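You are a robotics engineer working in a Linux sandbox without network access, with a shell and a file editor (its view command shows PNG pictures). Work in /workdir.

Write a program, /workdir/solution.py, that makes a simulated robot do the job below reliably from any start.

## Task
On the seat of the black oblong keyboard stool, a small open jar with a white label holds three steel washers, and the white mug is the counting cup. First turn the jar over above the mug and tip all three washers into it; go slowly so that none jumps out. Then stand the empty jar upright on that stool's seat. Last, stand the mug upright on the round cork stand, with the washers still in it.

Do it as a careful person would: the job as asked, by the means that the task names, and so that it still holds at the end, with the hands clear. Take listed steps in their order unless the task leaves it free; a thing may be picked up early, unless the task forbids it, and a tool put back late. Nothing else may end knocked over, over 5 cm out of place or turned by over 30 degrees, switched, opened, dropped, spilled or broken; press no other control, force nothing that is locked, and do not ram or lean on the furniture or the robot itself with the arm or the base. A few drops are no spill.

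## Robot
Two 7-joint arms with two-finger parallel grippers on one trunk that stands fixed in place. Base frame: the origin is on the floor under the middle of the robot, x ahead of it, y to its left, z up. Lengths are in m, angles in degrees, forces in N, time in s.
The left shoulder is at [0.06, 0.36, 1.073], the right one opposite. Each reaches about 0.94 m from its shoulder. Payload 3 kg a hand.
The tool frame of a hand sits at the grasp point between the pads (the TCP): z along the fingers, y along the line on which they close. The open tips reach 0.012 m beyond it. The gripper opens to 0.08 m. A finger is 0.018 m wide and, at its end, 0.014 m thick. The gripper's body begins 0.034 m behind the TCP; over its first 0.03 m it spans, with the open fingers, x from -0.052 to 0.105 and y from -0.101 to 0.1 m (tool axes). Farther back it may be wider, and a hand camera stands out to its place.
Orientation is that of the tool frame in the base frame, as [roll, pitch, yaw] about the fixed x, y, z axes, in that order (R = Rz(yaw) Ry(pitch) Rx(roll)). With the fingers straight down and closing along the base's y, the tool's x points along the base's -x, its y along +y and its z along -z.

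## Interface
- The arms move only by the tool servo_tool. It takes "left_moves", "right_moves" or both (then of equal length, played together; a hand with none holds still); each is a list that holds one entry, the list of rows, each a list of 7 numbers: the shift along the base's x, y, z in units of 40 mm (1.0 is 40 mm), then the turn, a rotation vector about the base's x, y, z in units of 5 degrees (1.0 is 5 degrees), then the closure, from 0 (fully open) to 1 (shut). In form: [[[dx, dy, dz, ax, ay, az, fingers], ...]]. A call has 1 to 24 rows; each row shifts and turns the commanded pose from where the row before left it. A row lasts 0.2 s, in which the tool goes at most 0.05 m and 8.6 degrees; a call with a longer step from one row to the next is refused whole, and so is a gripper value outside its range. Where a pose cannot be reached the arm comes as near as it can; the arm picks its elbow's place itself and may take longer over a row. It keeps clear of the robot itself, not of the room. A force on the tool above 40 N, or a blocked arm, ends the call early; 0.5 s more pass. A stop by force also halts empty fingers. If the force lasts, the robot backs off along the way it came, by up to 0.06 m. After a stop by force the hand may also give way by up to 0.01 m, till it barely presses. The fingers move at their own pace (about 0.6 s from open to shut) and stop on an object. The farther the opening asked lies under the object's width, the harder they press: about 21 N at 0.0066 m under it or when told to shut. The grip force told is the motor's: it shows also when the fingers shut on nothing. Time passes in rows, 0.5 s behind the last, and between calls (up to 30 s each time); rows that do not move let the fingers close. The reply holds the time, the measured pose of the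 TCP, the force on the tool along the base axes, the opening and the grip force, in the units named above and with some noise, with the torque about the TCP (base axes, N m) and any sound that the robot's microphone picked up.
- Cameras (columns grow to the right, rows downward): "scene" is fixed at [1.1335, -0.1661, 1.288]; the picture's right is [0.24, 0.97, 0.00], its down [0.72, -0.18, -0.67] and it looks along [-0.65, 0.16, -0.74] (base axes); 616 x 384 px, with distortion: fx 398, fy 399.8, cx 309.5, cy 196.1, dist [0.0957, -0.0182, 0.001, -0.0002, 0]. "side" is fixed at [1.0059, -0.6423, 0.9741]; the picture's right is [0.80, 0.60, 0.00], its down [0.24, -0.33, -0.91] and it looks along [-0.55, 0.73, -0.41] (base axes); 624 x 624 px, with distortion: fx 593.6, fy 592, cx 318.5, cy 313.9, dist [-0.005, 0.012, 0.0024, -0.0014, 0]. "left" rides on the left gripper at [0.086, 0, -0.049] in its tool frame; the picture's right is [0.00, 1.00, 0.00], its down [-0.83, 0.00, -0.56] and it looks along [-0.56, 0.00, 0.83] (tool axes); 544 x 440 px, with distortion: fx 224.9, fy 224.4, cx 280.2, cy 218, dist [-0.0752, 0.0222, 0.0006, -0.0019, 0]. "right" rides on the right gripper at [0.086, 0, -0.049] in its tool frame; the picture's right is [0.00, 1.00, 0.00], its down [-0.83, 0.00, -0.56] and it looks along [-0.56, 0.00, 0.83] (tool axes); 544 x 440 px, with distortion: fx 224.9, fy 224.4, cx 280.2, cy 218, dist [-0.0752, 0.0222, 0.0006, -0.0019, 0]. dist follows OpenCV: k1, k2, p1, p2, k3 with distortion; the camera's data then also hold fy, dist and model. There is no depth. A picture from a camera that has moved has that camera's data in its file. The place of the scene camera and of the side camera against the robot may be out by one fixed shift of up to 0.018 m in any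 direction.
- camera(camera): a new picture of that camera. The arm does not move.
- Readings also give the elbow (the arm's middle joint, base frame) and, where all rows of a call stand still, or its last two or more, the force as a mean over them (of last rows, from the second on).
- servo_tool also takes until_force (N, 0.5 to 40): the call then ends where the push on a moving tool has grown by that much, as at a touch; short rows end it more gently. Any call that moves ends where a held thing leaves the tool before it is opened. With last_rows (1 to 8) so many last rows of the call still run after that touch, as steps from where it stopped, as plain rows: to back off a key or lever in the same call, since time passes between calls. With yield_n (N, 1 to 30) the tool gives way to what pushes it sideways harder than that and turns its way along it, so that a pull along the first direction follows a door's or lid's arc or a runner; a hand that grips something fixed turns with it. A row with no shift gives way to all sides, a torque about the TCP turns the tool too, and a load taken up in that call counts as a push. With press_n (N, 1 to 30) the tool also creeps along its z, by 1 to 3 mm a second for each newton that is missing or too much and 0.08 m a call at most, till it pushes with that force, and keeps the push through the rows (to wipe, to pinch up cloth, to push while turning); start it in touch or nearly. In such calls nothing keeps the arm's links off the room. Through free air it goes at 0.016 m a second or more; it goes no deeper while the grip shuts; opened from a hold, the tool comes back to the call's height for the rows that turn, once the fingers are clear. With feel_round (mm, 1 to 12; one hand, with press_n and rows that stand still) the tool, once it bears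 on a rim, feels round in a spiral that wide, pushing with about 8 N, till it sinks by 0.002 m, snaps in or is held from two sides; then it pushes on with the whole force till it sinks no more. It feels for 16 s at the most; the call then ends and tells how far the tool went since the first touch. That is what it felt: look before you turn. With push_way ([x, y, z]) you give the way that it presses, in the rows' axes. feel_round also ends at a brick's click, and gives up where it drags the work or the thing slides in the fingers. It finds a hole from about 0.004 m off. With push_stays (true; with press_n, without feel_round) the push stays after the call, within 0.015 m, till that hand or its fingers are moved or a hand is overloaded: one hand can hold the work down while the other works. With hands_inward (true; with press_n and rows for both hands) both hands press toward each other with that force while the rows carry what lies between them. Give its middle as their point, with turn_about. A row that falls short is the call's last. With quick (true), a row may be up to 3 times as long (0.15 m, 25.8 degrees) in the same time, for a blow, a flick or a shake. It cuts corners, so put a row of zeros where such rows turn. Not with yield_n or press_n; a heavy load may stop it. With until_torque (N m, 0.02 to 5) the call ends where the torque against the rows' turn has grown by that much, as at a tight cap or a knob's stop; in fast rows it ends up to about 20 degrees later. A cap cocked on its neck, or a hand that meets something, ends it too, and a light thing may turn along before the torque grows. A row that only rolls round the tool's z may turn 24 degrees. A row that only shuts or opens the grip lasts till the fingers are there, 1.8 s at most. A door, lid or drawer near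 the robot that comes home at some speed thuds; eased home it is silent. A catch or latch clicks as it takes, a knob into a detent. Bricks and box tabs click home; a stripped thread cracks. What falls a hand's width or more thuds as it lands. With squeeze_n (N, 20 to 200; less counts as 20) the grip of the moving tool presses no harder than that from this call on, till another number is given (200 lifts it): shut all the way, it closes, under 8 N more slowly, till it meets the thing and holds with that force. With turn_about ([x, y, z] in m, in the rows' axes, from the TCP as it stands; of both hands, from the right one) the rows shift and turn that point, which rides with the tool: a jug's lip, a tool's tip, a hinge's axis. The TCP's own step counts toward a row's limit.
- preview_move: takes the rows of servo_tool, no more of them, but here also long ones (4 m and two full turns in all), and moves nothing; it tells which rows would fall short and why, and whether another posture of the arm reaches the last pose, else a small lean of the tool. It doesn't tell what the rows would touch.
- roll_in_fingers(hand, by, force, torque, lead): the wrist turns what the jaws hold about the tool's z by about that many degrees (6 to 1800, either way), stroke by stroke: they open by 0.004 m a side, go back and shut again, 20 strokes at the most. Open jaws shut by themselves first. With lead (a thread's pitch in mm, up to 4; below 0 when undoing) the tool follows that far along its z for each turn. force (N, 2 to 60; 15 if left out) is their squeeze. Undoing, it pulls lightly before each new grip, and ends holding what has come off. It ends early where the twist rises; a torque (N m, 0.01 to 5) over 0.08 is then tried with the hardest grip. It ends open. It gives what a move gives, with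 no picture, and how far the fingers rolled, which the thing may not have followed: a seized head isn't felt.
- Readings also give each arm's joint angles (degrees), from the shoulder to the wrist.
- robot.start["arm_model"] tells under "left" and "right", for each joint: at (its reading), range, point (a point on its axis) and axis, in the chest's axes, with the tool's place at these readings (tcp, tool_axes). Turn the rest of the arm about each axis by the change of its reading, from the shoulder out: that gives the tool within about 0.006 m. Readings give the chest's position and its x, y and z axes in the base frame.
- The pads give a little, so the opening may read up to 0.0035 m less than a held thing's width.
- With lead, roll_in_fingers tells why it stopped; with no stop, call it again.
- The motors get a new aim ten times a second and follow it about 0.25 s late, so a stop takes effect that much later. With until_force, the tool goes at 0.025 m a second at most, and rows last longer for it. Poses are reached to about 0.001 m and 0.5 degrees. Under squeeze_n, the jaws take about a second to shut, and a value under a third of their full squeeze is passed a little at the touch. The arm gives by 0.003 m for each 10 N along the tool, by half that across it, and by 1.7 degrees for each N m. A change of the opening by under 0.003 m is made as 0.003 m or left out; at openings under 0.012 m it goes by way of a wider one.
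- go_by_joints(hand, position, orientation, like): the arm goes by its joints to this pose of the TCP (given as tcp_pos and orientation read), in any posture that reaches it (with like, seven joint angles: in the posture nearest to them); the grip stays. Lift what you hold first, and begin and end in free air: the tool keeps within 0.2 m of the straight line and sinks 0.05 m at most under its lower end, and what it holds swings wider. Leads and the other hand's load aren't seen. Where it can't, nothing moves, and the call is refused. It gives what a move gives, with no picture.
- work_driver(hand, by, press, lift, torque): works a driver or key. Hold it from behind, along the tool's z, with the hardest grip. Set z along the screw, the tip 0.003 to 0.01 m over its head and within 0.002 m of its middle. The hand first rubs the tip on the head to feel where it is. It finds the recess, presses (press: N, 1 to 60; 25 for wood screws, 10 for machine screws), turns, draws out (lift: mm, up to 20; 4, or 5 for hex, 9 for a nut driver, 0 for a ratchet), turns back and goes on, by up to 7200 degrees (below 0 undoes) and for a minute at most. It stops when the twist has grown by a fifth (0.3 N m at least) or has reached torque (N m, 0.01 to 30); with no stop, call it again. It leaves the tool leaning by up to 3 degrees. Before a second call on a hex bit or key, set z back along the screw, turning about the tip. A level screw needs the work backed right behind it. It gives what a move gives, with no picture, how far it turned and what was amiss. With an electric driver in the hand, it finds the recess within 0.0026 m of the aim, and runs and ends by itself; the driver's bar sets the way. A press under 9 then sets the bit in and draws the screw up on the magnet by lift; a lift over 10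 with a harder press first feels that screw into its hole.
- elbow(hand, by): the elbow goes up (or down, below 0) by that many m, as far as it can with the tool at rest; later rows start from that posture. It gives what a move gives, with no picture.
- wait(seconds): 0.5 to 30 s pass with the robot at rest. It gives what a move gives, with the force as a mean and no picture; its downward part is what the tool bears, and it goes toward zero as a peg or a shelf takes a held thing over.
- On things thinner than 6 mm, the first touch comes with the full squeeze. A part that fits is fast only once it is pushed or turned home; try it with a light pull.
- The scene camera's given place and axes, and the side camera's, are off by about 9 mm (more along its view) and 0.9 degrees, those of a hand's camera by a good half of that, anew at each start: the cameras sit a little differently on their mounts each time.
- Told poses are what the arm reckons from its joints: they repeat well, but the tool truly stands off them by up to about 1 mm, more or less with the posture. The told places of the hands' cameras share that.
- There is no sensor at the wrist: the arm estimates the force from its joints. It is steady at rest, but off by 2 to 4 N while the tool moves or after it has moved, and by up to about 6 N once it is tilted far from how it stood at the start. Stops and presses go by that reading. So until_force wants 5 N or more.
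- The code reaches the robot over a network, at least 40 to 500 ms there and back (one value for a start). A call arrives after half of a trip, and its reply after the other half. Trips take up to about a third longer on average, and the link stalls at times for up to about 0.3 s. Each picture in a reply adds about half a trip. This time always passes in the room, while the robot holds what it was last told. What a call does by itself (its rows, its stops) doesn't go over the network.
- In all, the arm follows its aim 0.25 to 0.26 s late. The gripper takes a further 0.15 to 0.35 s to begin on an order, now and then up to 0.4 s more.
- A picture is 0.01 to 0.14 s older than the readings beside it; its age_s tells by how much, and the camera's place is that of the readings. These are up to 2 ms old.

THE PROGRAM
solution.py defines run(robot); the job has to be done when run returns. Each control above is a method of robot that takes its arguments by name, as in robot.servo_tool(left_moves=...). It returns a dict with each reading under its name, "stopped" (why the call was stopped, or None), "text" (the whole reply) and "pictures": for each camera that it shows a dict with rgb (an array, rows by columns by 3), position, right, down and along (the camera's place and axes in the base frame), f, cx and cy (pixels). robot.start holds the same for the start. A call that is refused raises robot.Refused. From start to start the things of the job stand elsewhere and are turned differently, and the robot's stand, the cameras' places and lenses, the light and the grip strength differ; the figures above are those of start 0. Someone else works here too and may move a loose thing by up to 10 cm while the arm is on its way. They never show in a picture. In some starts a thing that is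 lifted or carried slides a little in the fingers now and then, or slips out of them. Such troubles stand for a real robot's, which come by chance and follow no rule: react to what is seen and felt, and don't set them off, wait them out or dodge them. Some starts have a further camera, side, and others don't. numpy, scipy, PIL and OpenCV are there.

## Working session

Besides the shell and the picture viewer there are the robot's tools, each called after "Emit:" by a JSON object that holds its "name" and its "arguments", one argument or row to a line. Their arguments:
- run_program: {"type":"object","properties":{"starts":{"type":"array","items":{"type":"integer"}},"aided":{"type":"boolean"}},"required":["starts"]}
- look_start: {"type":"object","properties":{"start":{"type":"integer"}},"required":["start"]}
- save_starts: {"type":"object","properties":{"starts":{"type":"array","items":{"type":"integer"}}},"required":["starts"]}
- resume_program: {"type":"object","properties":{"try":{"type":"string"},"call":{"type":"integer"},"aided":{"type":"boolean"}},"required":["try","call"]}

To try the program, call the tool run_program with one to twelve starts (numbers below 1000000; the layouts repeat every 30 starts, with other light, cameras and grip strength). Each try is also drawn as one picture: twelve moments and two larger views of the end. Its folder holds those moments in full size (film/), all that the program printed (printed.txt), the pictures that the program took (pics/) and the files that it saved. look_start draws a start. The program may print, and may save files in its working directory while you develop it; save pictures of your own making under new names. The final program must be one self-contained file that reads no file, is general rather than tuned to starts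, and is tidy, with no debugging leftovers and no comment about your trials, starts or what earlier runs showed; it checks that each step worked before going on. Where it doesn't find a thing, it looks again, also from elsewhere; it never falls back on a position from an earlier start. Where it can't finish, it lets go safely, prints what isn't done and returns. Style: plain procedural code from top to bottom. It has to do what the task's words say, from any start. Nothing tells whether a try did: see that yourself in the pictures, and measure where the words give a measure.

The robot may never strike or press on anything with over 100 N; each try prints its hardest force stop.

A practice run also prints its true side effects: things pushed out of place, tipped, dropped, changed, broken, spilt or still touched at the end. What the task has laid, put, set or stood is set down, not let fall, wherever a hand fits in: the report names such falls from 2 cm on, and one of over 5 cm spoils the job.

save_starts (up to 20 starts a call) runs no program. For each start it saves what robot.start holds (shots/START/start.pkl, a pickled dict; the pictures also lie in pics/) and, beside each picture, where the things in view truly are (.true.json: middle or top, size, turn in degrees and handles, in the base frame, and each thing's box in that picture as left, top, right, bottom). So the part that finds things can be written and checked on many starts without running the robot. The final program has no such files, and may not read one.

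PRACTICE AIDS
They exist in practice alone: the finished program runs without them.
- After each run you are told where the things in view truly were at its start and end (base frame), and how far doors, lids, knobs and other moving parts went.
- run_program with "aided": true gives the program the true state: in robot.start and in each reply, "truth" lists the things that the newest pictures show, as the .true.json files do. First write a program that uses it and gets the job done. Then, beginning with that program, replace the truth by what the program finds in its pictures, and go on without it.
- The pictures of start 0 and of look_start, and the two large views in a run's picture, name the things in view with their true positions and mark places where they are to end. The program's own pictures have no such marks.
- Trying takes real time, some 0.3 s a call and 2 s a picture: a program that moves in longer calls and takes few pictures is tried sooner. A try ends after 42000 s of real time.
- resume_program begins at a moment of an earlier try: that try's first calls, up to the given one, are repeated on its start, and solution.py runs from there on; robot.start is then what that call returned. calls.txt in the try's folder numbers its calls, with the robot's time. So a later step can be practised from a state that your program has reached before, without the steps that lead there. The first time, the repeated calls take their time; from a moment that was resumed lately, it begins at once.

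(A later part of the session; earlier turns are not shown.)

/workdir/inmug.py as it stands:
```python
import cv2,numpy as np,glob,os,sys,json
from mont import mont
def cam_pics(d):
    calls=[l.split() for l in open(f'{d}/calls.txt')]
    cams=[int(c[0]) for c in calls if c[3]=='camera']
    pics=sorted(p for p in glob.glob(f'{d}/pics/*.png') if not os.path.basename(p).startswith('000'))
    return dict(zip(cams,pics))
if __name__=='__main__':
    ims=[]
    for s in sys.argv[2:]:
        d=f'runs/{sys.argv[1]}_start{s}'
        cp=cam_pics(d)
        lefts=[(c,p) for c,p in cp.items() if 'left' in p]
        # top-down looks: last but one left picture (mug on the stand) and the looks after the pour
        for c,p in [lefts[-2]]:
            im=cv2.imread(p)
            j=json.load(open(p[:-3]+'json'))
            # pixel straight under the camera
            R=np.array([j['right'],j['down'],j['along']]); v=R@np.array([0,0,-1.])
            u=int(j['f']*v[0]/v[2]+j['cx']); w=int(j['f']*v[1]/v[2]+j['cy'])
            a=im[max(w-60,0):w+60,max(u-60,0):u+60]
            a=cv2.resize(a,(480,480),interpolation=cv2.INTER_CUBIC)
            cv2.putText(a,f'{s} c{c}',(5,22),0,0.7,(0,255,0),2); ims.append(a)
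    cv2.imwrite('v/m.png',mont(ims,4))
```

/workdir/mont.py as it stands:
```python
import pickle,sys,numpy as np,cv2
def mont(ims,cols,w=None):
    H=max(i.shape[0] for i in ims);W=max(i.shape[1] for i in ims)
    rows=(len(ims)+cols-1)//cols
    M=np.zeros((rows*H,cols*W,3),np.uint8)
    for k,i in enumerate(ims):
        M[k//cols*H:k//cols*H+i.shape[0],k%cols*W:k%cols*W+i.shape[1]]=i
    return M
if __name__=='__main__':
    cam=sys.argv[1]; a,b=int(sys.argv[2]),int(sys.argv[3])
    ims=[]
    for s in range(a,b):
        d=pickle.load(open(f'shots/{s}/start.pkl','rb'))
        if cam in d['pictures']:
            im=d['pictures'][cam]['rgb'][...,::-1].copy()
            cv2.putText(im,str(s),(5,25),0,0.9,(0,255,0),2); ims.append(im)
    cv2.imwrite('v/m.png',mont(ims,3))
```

View /workdir/v/m.png

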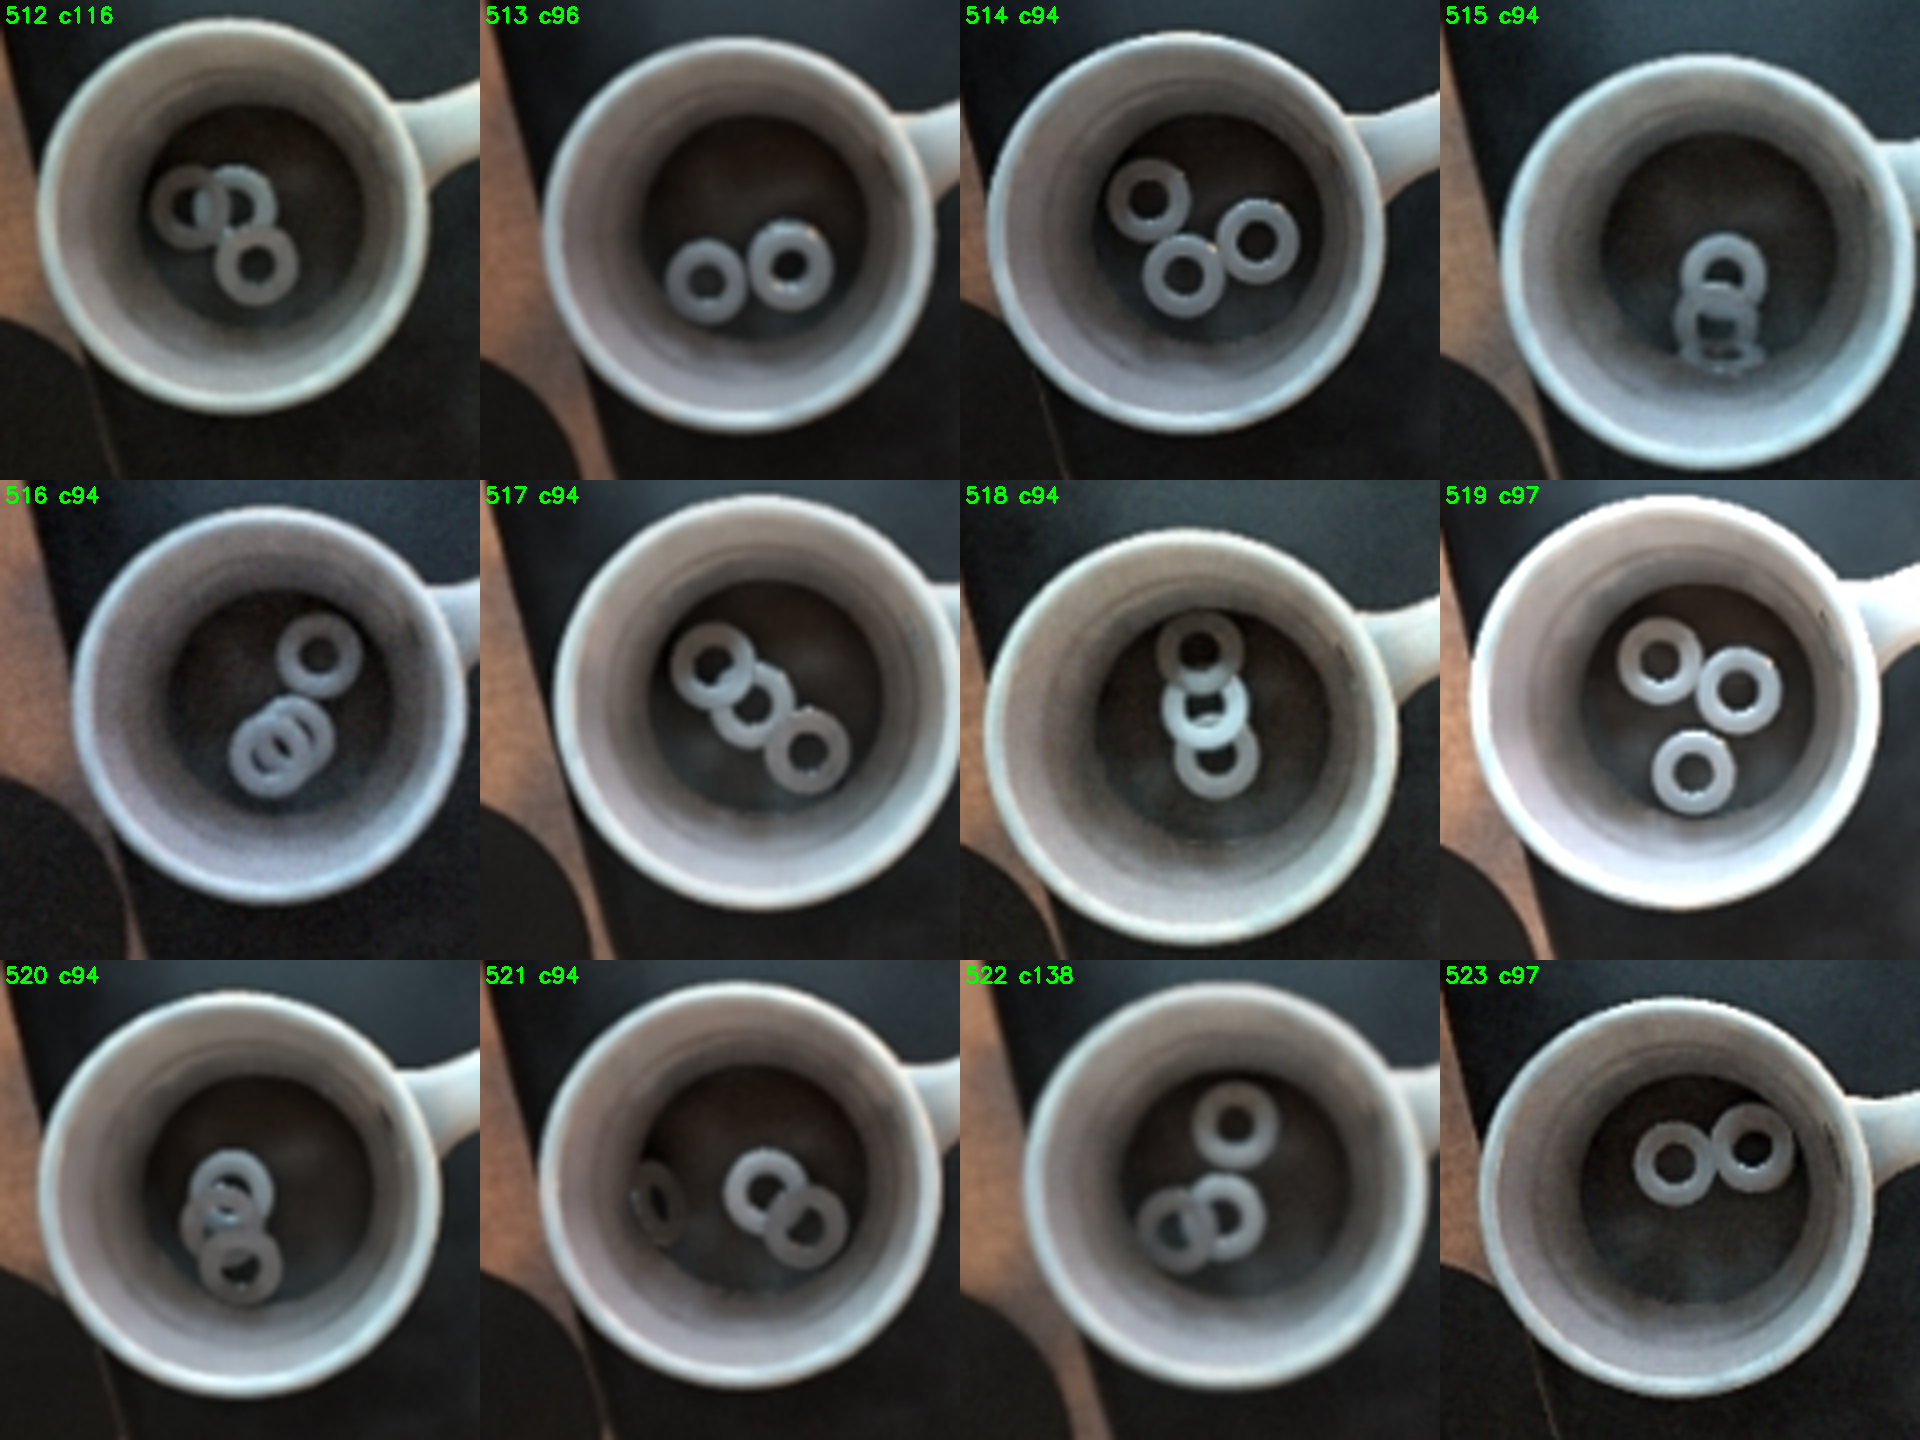

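```bash
cd /workdir && for s in 512 513 519 522 523; do echo == $s; cat runs/024_start$s/printed.txt; awk 'NR>17{printf "%s:%s:%s ", $1,$2,substr($4,1,4)}' runs/024_start$s/calls.txt; echo; done; echo == 501;  awk 'NR>17{printf "%s:%s:%s ", $1,$2,substr($4,1,4)}' runs/023_start501/calls.txt; echo; cmp solution.py runs/024_start523/solution.py && cmp solution.py runs/023_start500/solution.py && echo same file
```

```text
== 512
All done.
18:25.6:serv 19:31.2:serv 20:31.4:came 21:33.2:serv 22:34.7:serv 23:34.9:came 24:35.2:prev 25:36.0:prev 26:37.8:serv 27:38.0:came 28:38.3:came 29:40.1:serv 30:40.2:came 31:43.6:serv 32:43.8:came 33:45.7:serv 34:48.0:serv 35:48.2:came 36:51.6:serv 37:51.7:came 38:53.6:serv 39:56.5:serv 40:58.2:serv 41:59.9:serv 42:60.1:came 43:61.9:serv 44:63.2:serv 45:63.3:came 46:63.7:prev 47:64.7:prev 48:66.3:serv 49:66.5:came 50:66.8:came 51:68.6:serv 52:68.7:came 53:72.2:serv 54:72.3:came 55:74.4:serv 56:76.3:serv 57:76.5:came 58:78.1:prev 59:81.7:serv 60:81.8:came 61:82.8:came 62:88.5:serv 63:89.3:serv 64:89.5:came 65:95.1:serv 66:100.6:serv 67:103.6:serv 68:105.8:wait 69:111.2:serv 70:116.1:serv 71:116.3:came 72:117.0:prev 73:117.1:came 74:121.4:serv 75:121.5:came 76:125.5:serv 77:125.6:came 78:127.5:serv 79:130.3:serv 80:131.8:serv 81:133.5:serv 82:133.6:came 83:135.5:serv 84:136.7:serv 85:136.9:came 86:138.3:serv 87:140.0:serv 88:140.1:came 89:141.2:serv 90:141.3:came 91:141.6:came 92:143.6:serv 93:143.8:came 94:144.1:prev 95:146.6:serv 96:146.7:came 97:150.1:serv 98:150.3:came 99:151.9:serv 100:152.0:came 101:152.8:came 102:154.4:serv 103:154.6:came 104:155.5:came 105:158.3:serv 106:158.5:came 107:159.3:came 108:162.3:serv 109:162.5:came 110:163.3:came 111:166.7:serv 112:166.8:came 113:168.8:serv 114:170.6:serv 115:172.0:serv 116:172.2:came 117:172.4:came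 118:174.4:serv 119:174.5:came 120:175.6:serv 121:175.7:came 
== 513
All done.
18:30.1:serv 19:34.5:serv 20:34.8:came 21:37.0:serv 22:38.4:serv 23:38.8:came 24:39.4:prev 25:40.5:prev 26:40.9:prev 27:41.2:prev 28:43.1:serv 29:43.5:came 30:44.1:came 31:46.2:serv 32:46.6:came 33:50.2:serv 34:50.6:came 35:52.8:serv 36:54.9:serv 37:55.3:came 38:57.1:prev 39:60.9:serv 40:61.2:came 41:62.3:came 42:68.3:serv 43:69.3:serv 44:69.7:came 45:75.5:serv 46:81.2:serv 47:84.4:serv 48:86.8:wait 49:92.5:serv 50:97.5:serv 51:97.9:came 52:98.8:prev 53:99.2:came 54:103.5:serv 55:103.9:came 56:107.7:serv 57:108.1:came 58:110.2:serv 59:113.3:serv 60:115.3:serv 61:117.2:serv 62:117.6:came 63:119.7:serv 64:121.2:serv 65:121.5:came 66:123.2:serv 67:125.1:serv 68:125.5:came 69:126.8:serv 70:127.2:came 71:127.8:came 72:130.8:serv 73:131.2:came 74:131.8:prev 75:135.0:serv 76:135.3:came 77:139.0:serv 78:139.4:came 79:141.0:serv 80:141.4:came 81:142.6:came 82:144.4:serv 83:144.8:came 84:146.0:came 85:148.8:serv 86:149.2:came 87:150.3:came 88:153.6:serv 89:153.9:came 90:155.0:came 91:158.9:serv 92:159.2:came 93:161.5:serv 94:163.7:serv 95:165.3:serv 96:165.7:came 97:166.2:came 98:169.3:serv 99:169.6:came 100:171.7:serv 101:172.0:came 
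== 519
All done.
18:23.1:serv 19:29.7:serv 20:29.8:came 21:31.5:serv 22:32.9:serv 23:32.9:came 24:33.1:prev 25:33.9:prev 26:34.0:prev 27:34.1:prev 28:35.6:serv 29:35.7:came 30:35.9:came 31:37.5:serv 32:37.6:came 33:40.9:serv 34:40.9:came 35:42.7:serv 36:44.5:serv 37:44.5:came 38:46.1:prev 39:49.5:serv 40:49.6:came 41:50.2:came 42:55.7:serv 43:56.5:serv 44:56.6:came 45:62.1:serv 46:67.5:serv 47:70.4:serv 48:72.5:wait 49:77.9:serv 50:82.7:serv 51:82.7:came 52:83.2:prev 53:83.3:came 54:86.2:serv 55:86.3:came 56:89.8:serv 57:89.8:came 58:91.6:serv 59:94.4:serv 60:96.0:serv 61:97.5:serv 62:97.6:came 63:99.3:serv 64:100.5:serv 65:100.5:came 66:101.8:serv 67:103.4:serv 68:103.4:came 69:104.4:serv 70:104.4:came 71:104.6:came 72:106.5:serv 73:106.5:came 74:106.7:prev 75:108.9:serv 76:108.9:came 77:112.3:serv 78:112.4:came 79:113.8:serv 80:113.9:came 81:114.6:came 82:116.1:serv 83:116.1:came 84:116.9:came 85:117.6:came 86:120.3:serv 87:120.3:came 88:121.1:came 89:123.9:serv 90:124.0:came 91:124.7:came 92:127.9:serv 93:128.0:came 94:129.8:serv 95:131.6:serv 96:132.8:serv 97:132.8:came 98:133.0:came 99:134.8:serv 100:134.9:came 101:135.8:serv 102:135.8:came 
== 522
All done.
18:31.7:serv 19:37.1:serv 20:37.6:came 21:39.8:serv 22:41.4:serv 23:41.9:came 24:42.7:prev 25:44.1:prev 26:46.1:serv 27:46.6:came 28:47.4:came 29:49.7:serv 30:50.2:came 31:54.2:serv 32:54.7:came 33:57.1:serv 34:59.7:serv 35:60.2:came 36:63.8:serv 37:64.3:came 38:66.7:serv 39:69.9:serv 40:71.9:serv 41:73.8:serv 42:74.3:came 43:76.7:serv 44:78.3:serv 45:78.8:came 46:79.6:prev 47:80.9:prev 48:82.9:serv 49:83.4:came 50:84.2:came 51:86.6:serv 52:87.0:came 53:90.9:serv 54:91.4:came 55:93.9:serv 56:96.1:serv 57:96.5:came 58:99.9:serv 59:100.4:came 60:102.8:serv 61:106.0:serv 62:108.0:serv 63:109.9:serv 64:110.4:came 65:112.7:serv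 66:114.3:serv 67:114.8:came 68:115.7:prev 69:116.9:prev 70:119.1:serv 71:119.6:came 72:120.5:came 73:122.8:serv 74:123.2:came 75:127.2:serv 76:127.7:came 77:130.2:serv 78:132.4:serv 79:132.9:came 80:134.9:prev 81:137.9:serv 82:138.4:came 83:139.6:came 84:145.7:serv 85:146.8:serv 86:147.3:came 87:153.4:serv 88:159.2:serv 89:162.5:serv 90:165.1:wait 91:170.8:serv 92:176.0:serv 93:176.5:came 94:177.6:prev 95:178.1:came 96:182.7:serv 97:183.2:came 98:187.3:serv 99:187.8:came 100:190.0:serv 101:193.2:serv 102:195.0:serv 103:197.0:serv 104:197.5:came 105:199.9:serv 106:201.4:serv 107:201.9:came 108:203.7:serv 109:205.7:serv 110:206.2:came 111:207.6:serv 112:208.2:came 113:209.0:came 114:211.4:serv 115:211.9:came 116:212.6:prev 117:215.3:serv 118:215.9:came 119:219.7:serv 120:220.2:came 121:222.0:serv 122:222.5:came 123:223.8:came 124:225.8:serv 125:226.2:came 126:227.5:came 127:230.8:serv 128:231.3:came 129:232.7:came 130:236.1:serv 131:236.6:came 132:237.9:came 133:242.0:serv 134:242.5:came 135:244.8:serv 136:247.0:serv 137:248.6:serv 138:249.0:came 139:249.8:came 140:253.0:serv 141:253.4:came 142:255.1:serv 143:255.6:came 
== 523
All done.
18:28.5:serv 19:34.1:serv 20:34.4:came 21:36.4:serv 22:38.0:serv 23:38.3:came 24:38.9:prev 25:40.0:prev 26:41.8:serv 27:42.1:came 28:42.6:came 29:44.8:serv 30:45.1:came 31:48.7:serv 32:49.0:came 33:51.1:serv 34:53.1:serv 35:53.4:came 36:55.1:prev 37:58.8:serv 38:59.1:came 39:60.1:came 40:65.9:serv 41:66.9:serv 42:67.2:came 43:73.1:serv 44:78.7:serv 45:82.0:serv 46:84.3:wait 47:90.0:serv 48:95.0:serv 49:95.2:came 50:96.2:prev 51:96.5:came 52:100.7:serv 53:101.0:came 54:105.1:serv 55:105.3:came 56:107.5:serv 57:110.5:serv 58:112.5:serv 59:114.3:serv 60:114.6:came 61:116.7:serv 62:118.1:serv 63:118.3:came 64:119.9:serv 65:121.8:serv 66:122.2:came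 67:123.4:serv 68:123.7:came 69:124.3:came 70:126.5:serv 71:126.7:came 72:127.2:prev 73:129.9:serv 74:130.2:came 75:133.8:serv 76:134.1:came 77:135.8:serv 78:136.1:came 79:137.2:came 80:139.0:serv 81:139.3:came 82:140.3:came 83:143.3:serv 84:143.7:came 85:144.7:came 86:147.9:serv 87:148.3:came 88:149.3:came 89:151.1:serv 90:151.4:came 91:152.4:came 92:156.4:serv 93:156.7:came 94:158.8:serv 95:160.8:serv 96:162.8:serv 97:163.1:came 98:163.6:came 99:166.0:serv 100:166.3:came 101:167.4:serv 102:167.7:came 
== 501
18:26.1:serv 19:31.3:serv 20:31.6:came 21:33.5:serv 22:35.0:serv 23:35.3:came 24:35.7:prev 25:36.9:prev 26:38.6:serv 27:38.8:came 28:39.2:came 29:41.1:serv 30:41.3:came 31:44.8:serv 32:45.0:came 33:47.0:serv 34:48.9:serv 35:49.1:came 36:50.9:prev 37:54.5:serv 38:54.6:came 39:55.4:came 40:61.2:serv 41:62.1:serv 42:62.3:came 43:68.0:serv 44:73.6:serv 45:76.7:serv 46:78.9:wait 47:84.4:serv 48:89.4:serv 49:89.6:came 50:90.3:prev 51:90.6:came 52:94.9:serv 53:95.1:came 54:98.7:serv 55:99.0:came 56:101.1:serv 57:104.0:serv 58:105.9:serv 59:107.6:serv 60:107.8:came 61:109.8:serv 62:111.3:serv 63:111.5:came 64:112.9:serv 65:113.2:came 66:114.6:serv 67:116.3:serv 68:116.5:came 69:117.7:serv 70:117.9:came 71:118.3:came 72:120.3:serv 73:120.6:came 74:120.9:prev 75:123.2:serv 76:123.4:came 77:127.0:serv 78:127.2:came 79:129.0:serv 80:129.2:came 81:130.0:came 82:131.7:serv 83:131.8:came 84:132.7:came 85:135.5:serv 86:135.7:came 87:136.7:came 88:140.2:serv 89:140.4:came 90:141.2:came 91:145.0:serv 92:145.3:came 93:147.3:serv 94:149.2:serv 95:151.3:serv 96:151.5:came 97:151.9:came 98:153.9:serv 99:154.1:came 100:156.0:serv 101:156.2:came 
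same file
```

View /workdir/runs/024_start522/film.png

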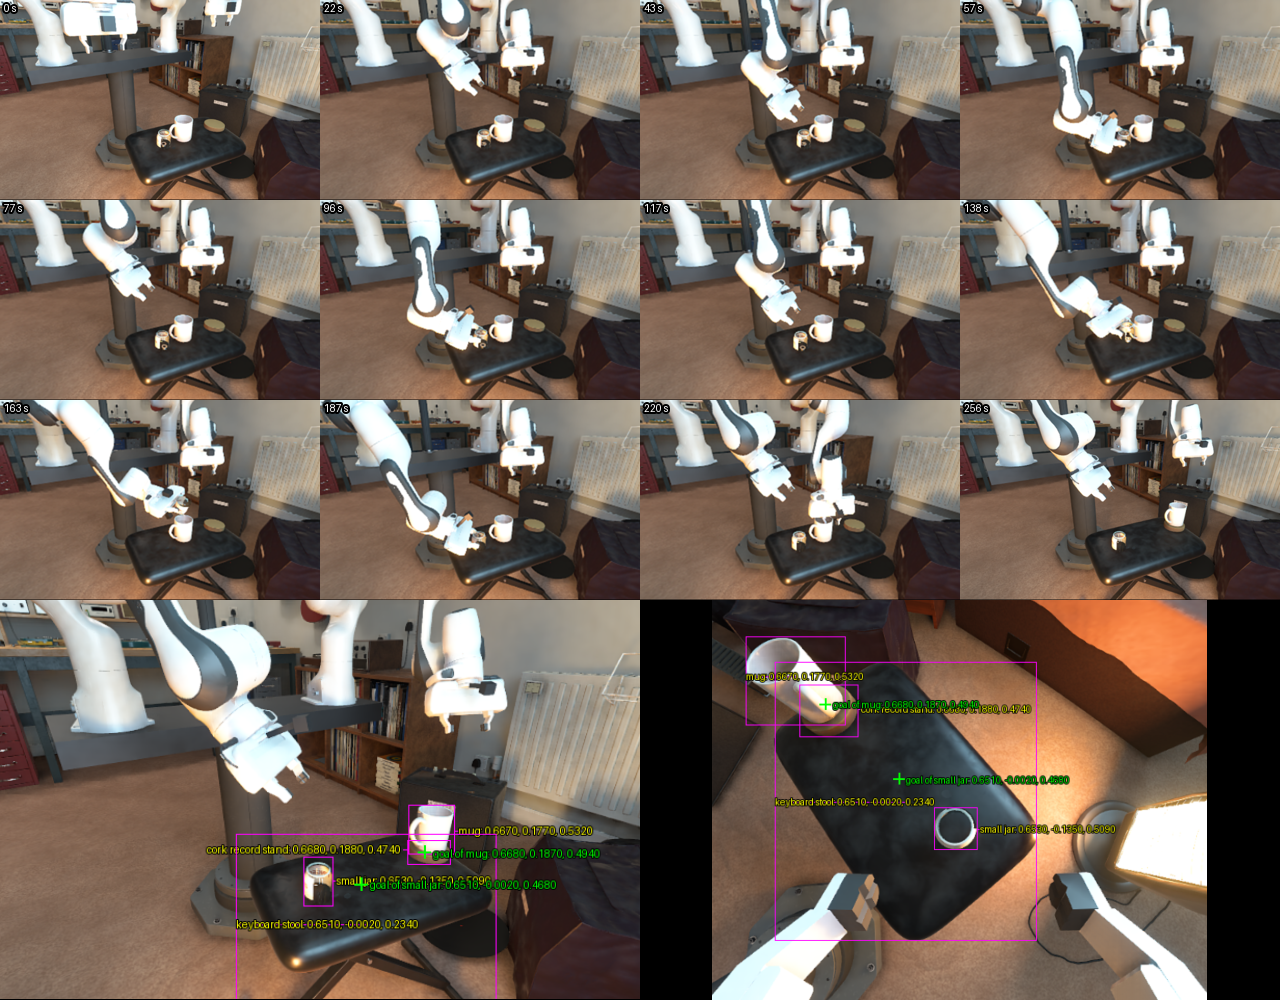

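```bash
cd /workdir && python3 - <<'E'
import cv2
from mont import mont
from inmug import cam_pics
sel=[(512,35),(512,57),(522,35),(522,57),(522,79),(519,80),(519,83),(519,84),(519,85),(519,90),(523,78),(523,81),(523,84),(523,87),(523,90)]
ims=[]
for s,c in sel:
    p=cam_pics(f'runs/024_start{s}')[c]
    im=cv2.resize(cv2.imread(p),(380,308))
    cv2.putText(im,f'{s} c{c}',(5,22),0,0.7,(0,255,0),2); ims.append(im)
cv2.imwrite('v/m.png',mont(ims,5))
E
```

```text
(no output)
```

View /workdir/v/m.png

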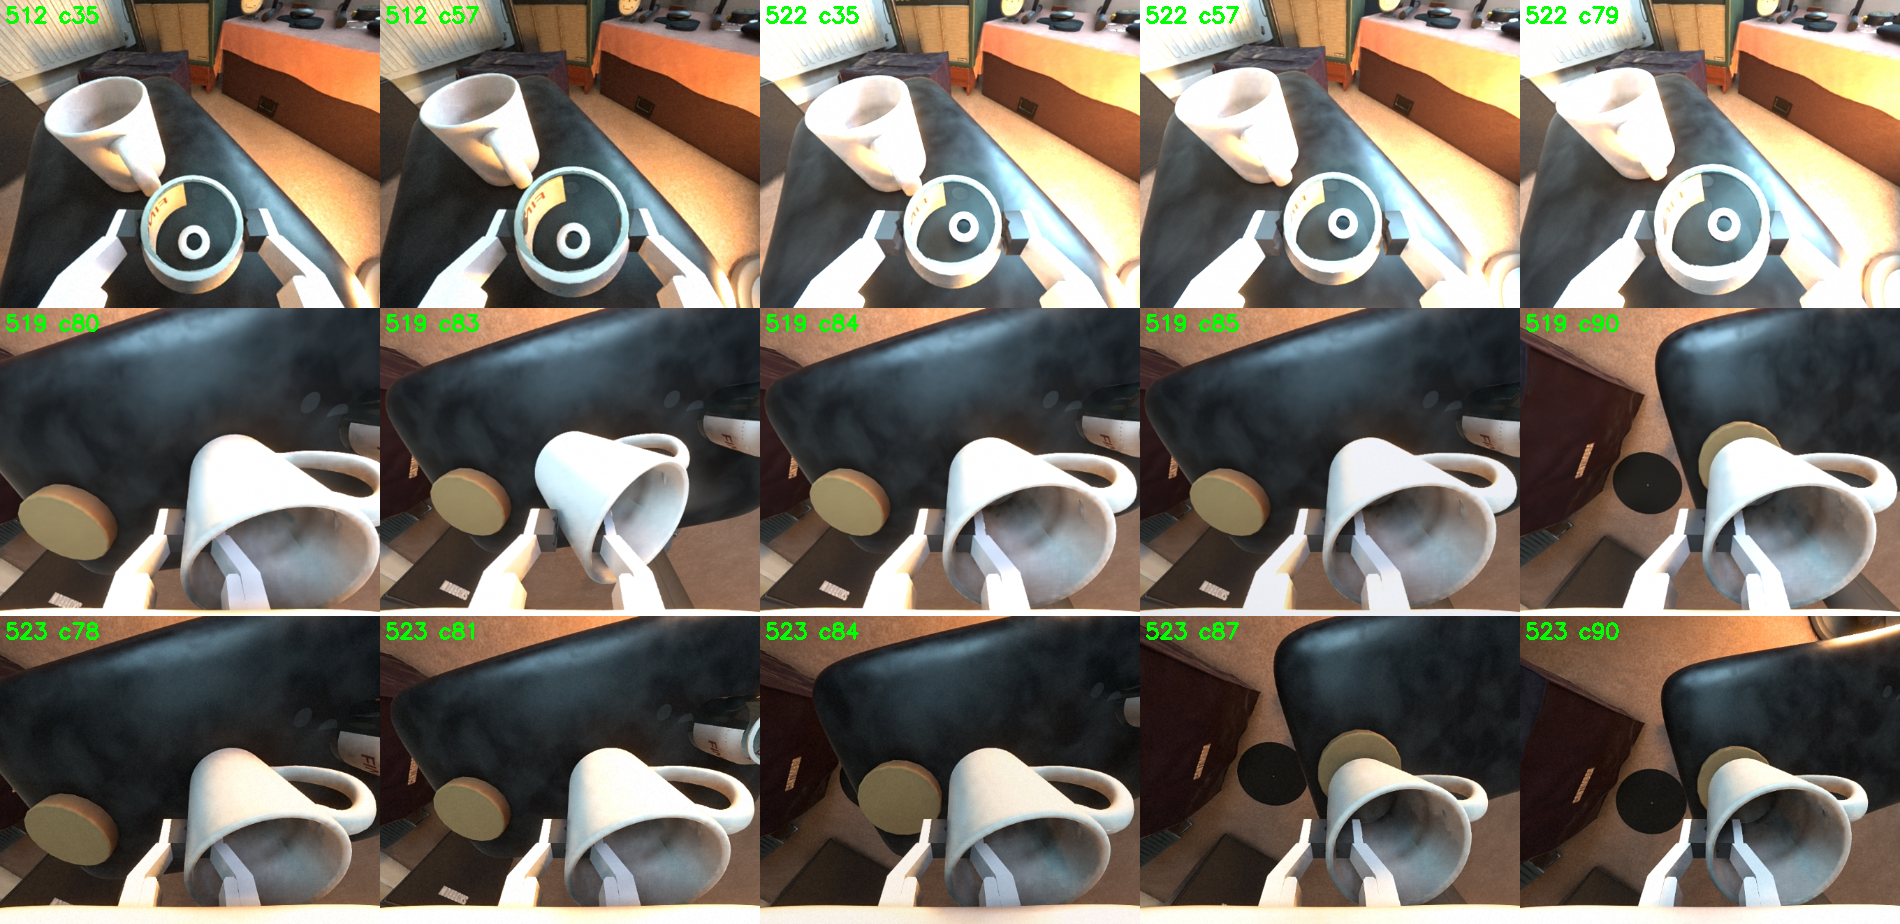

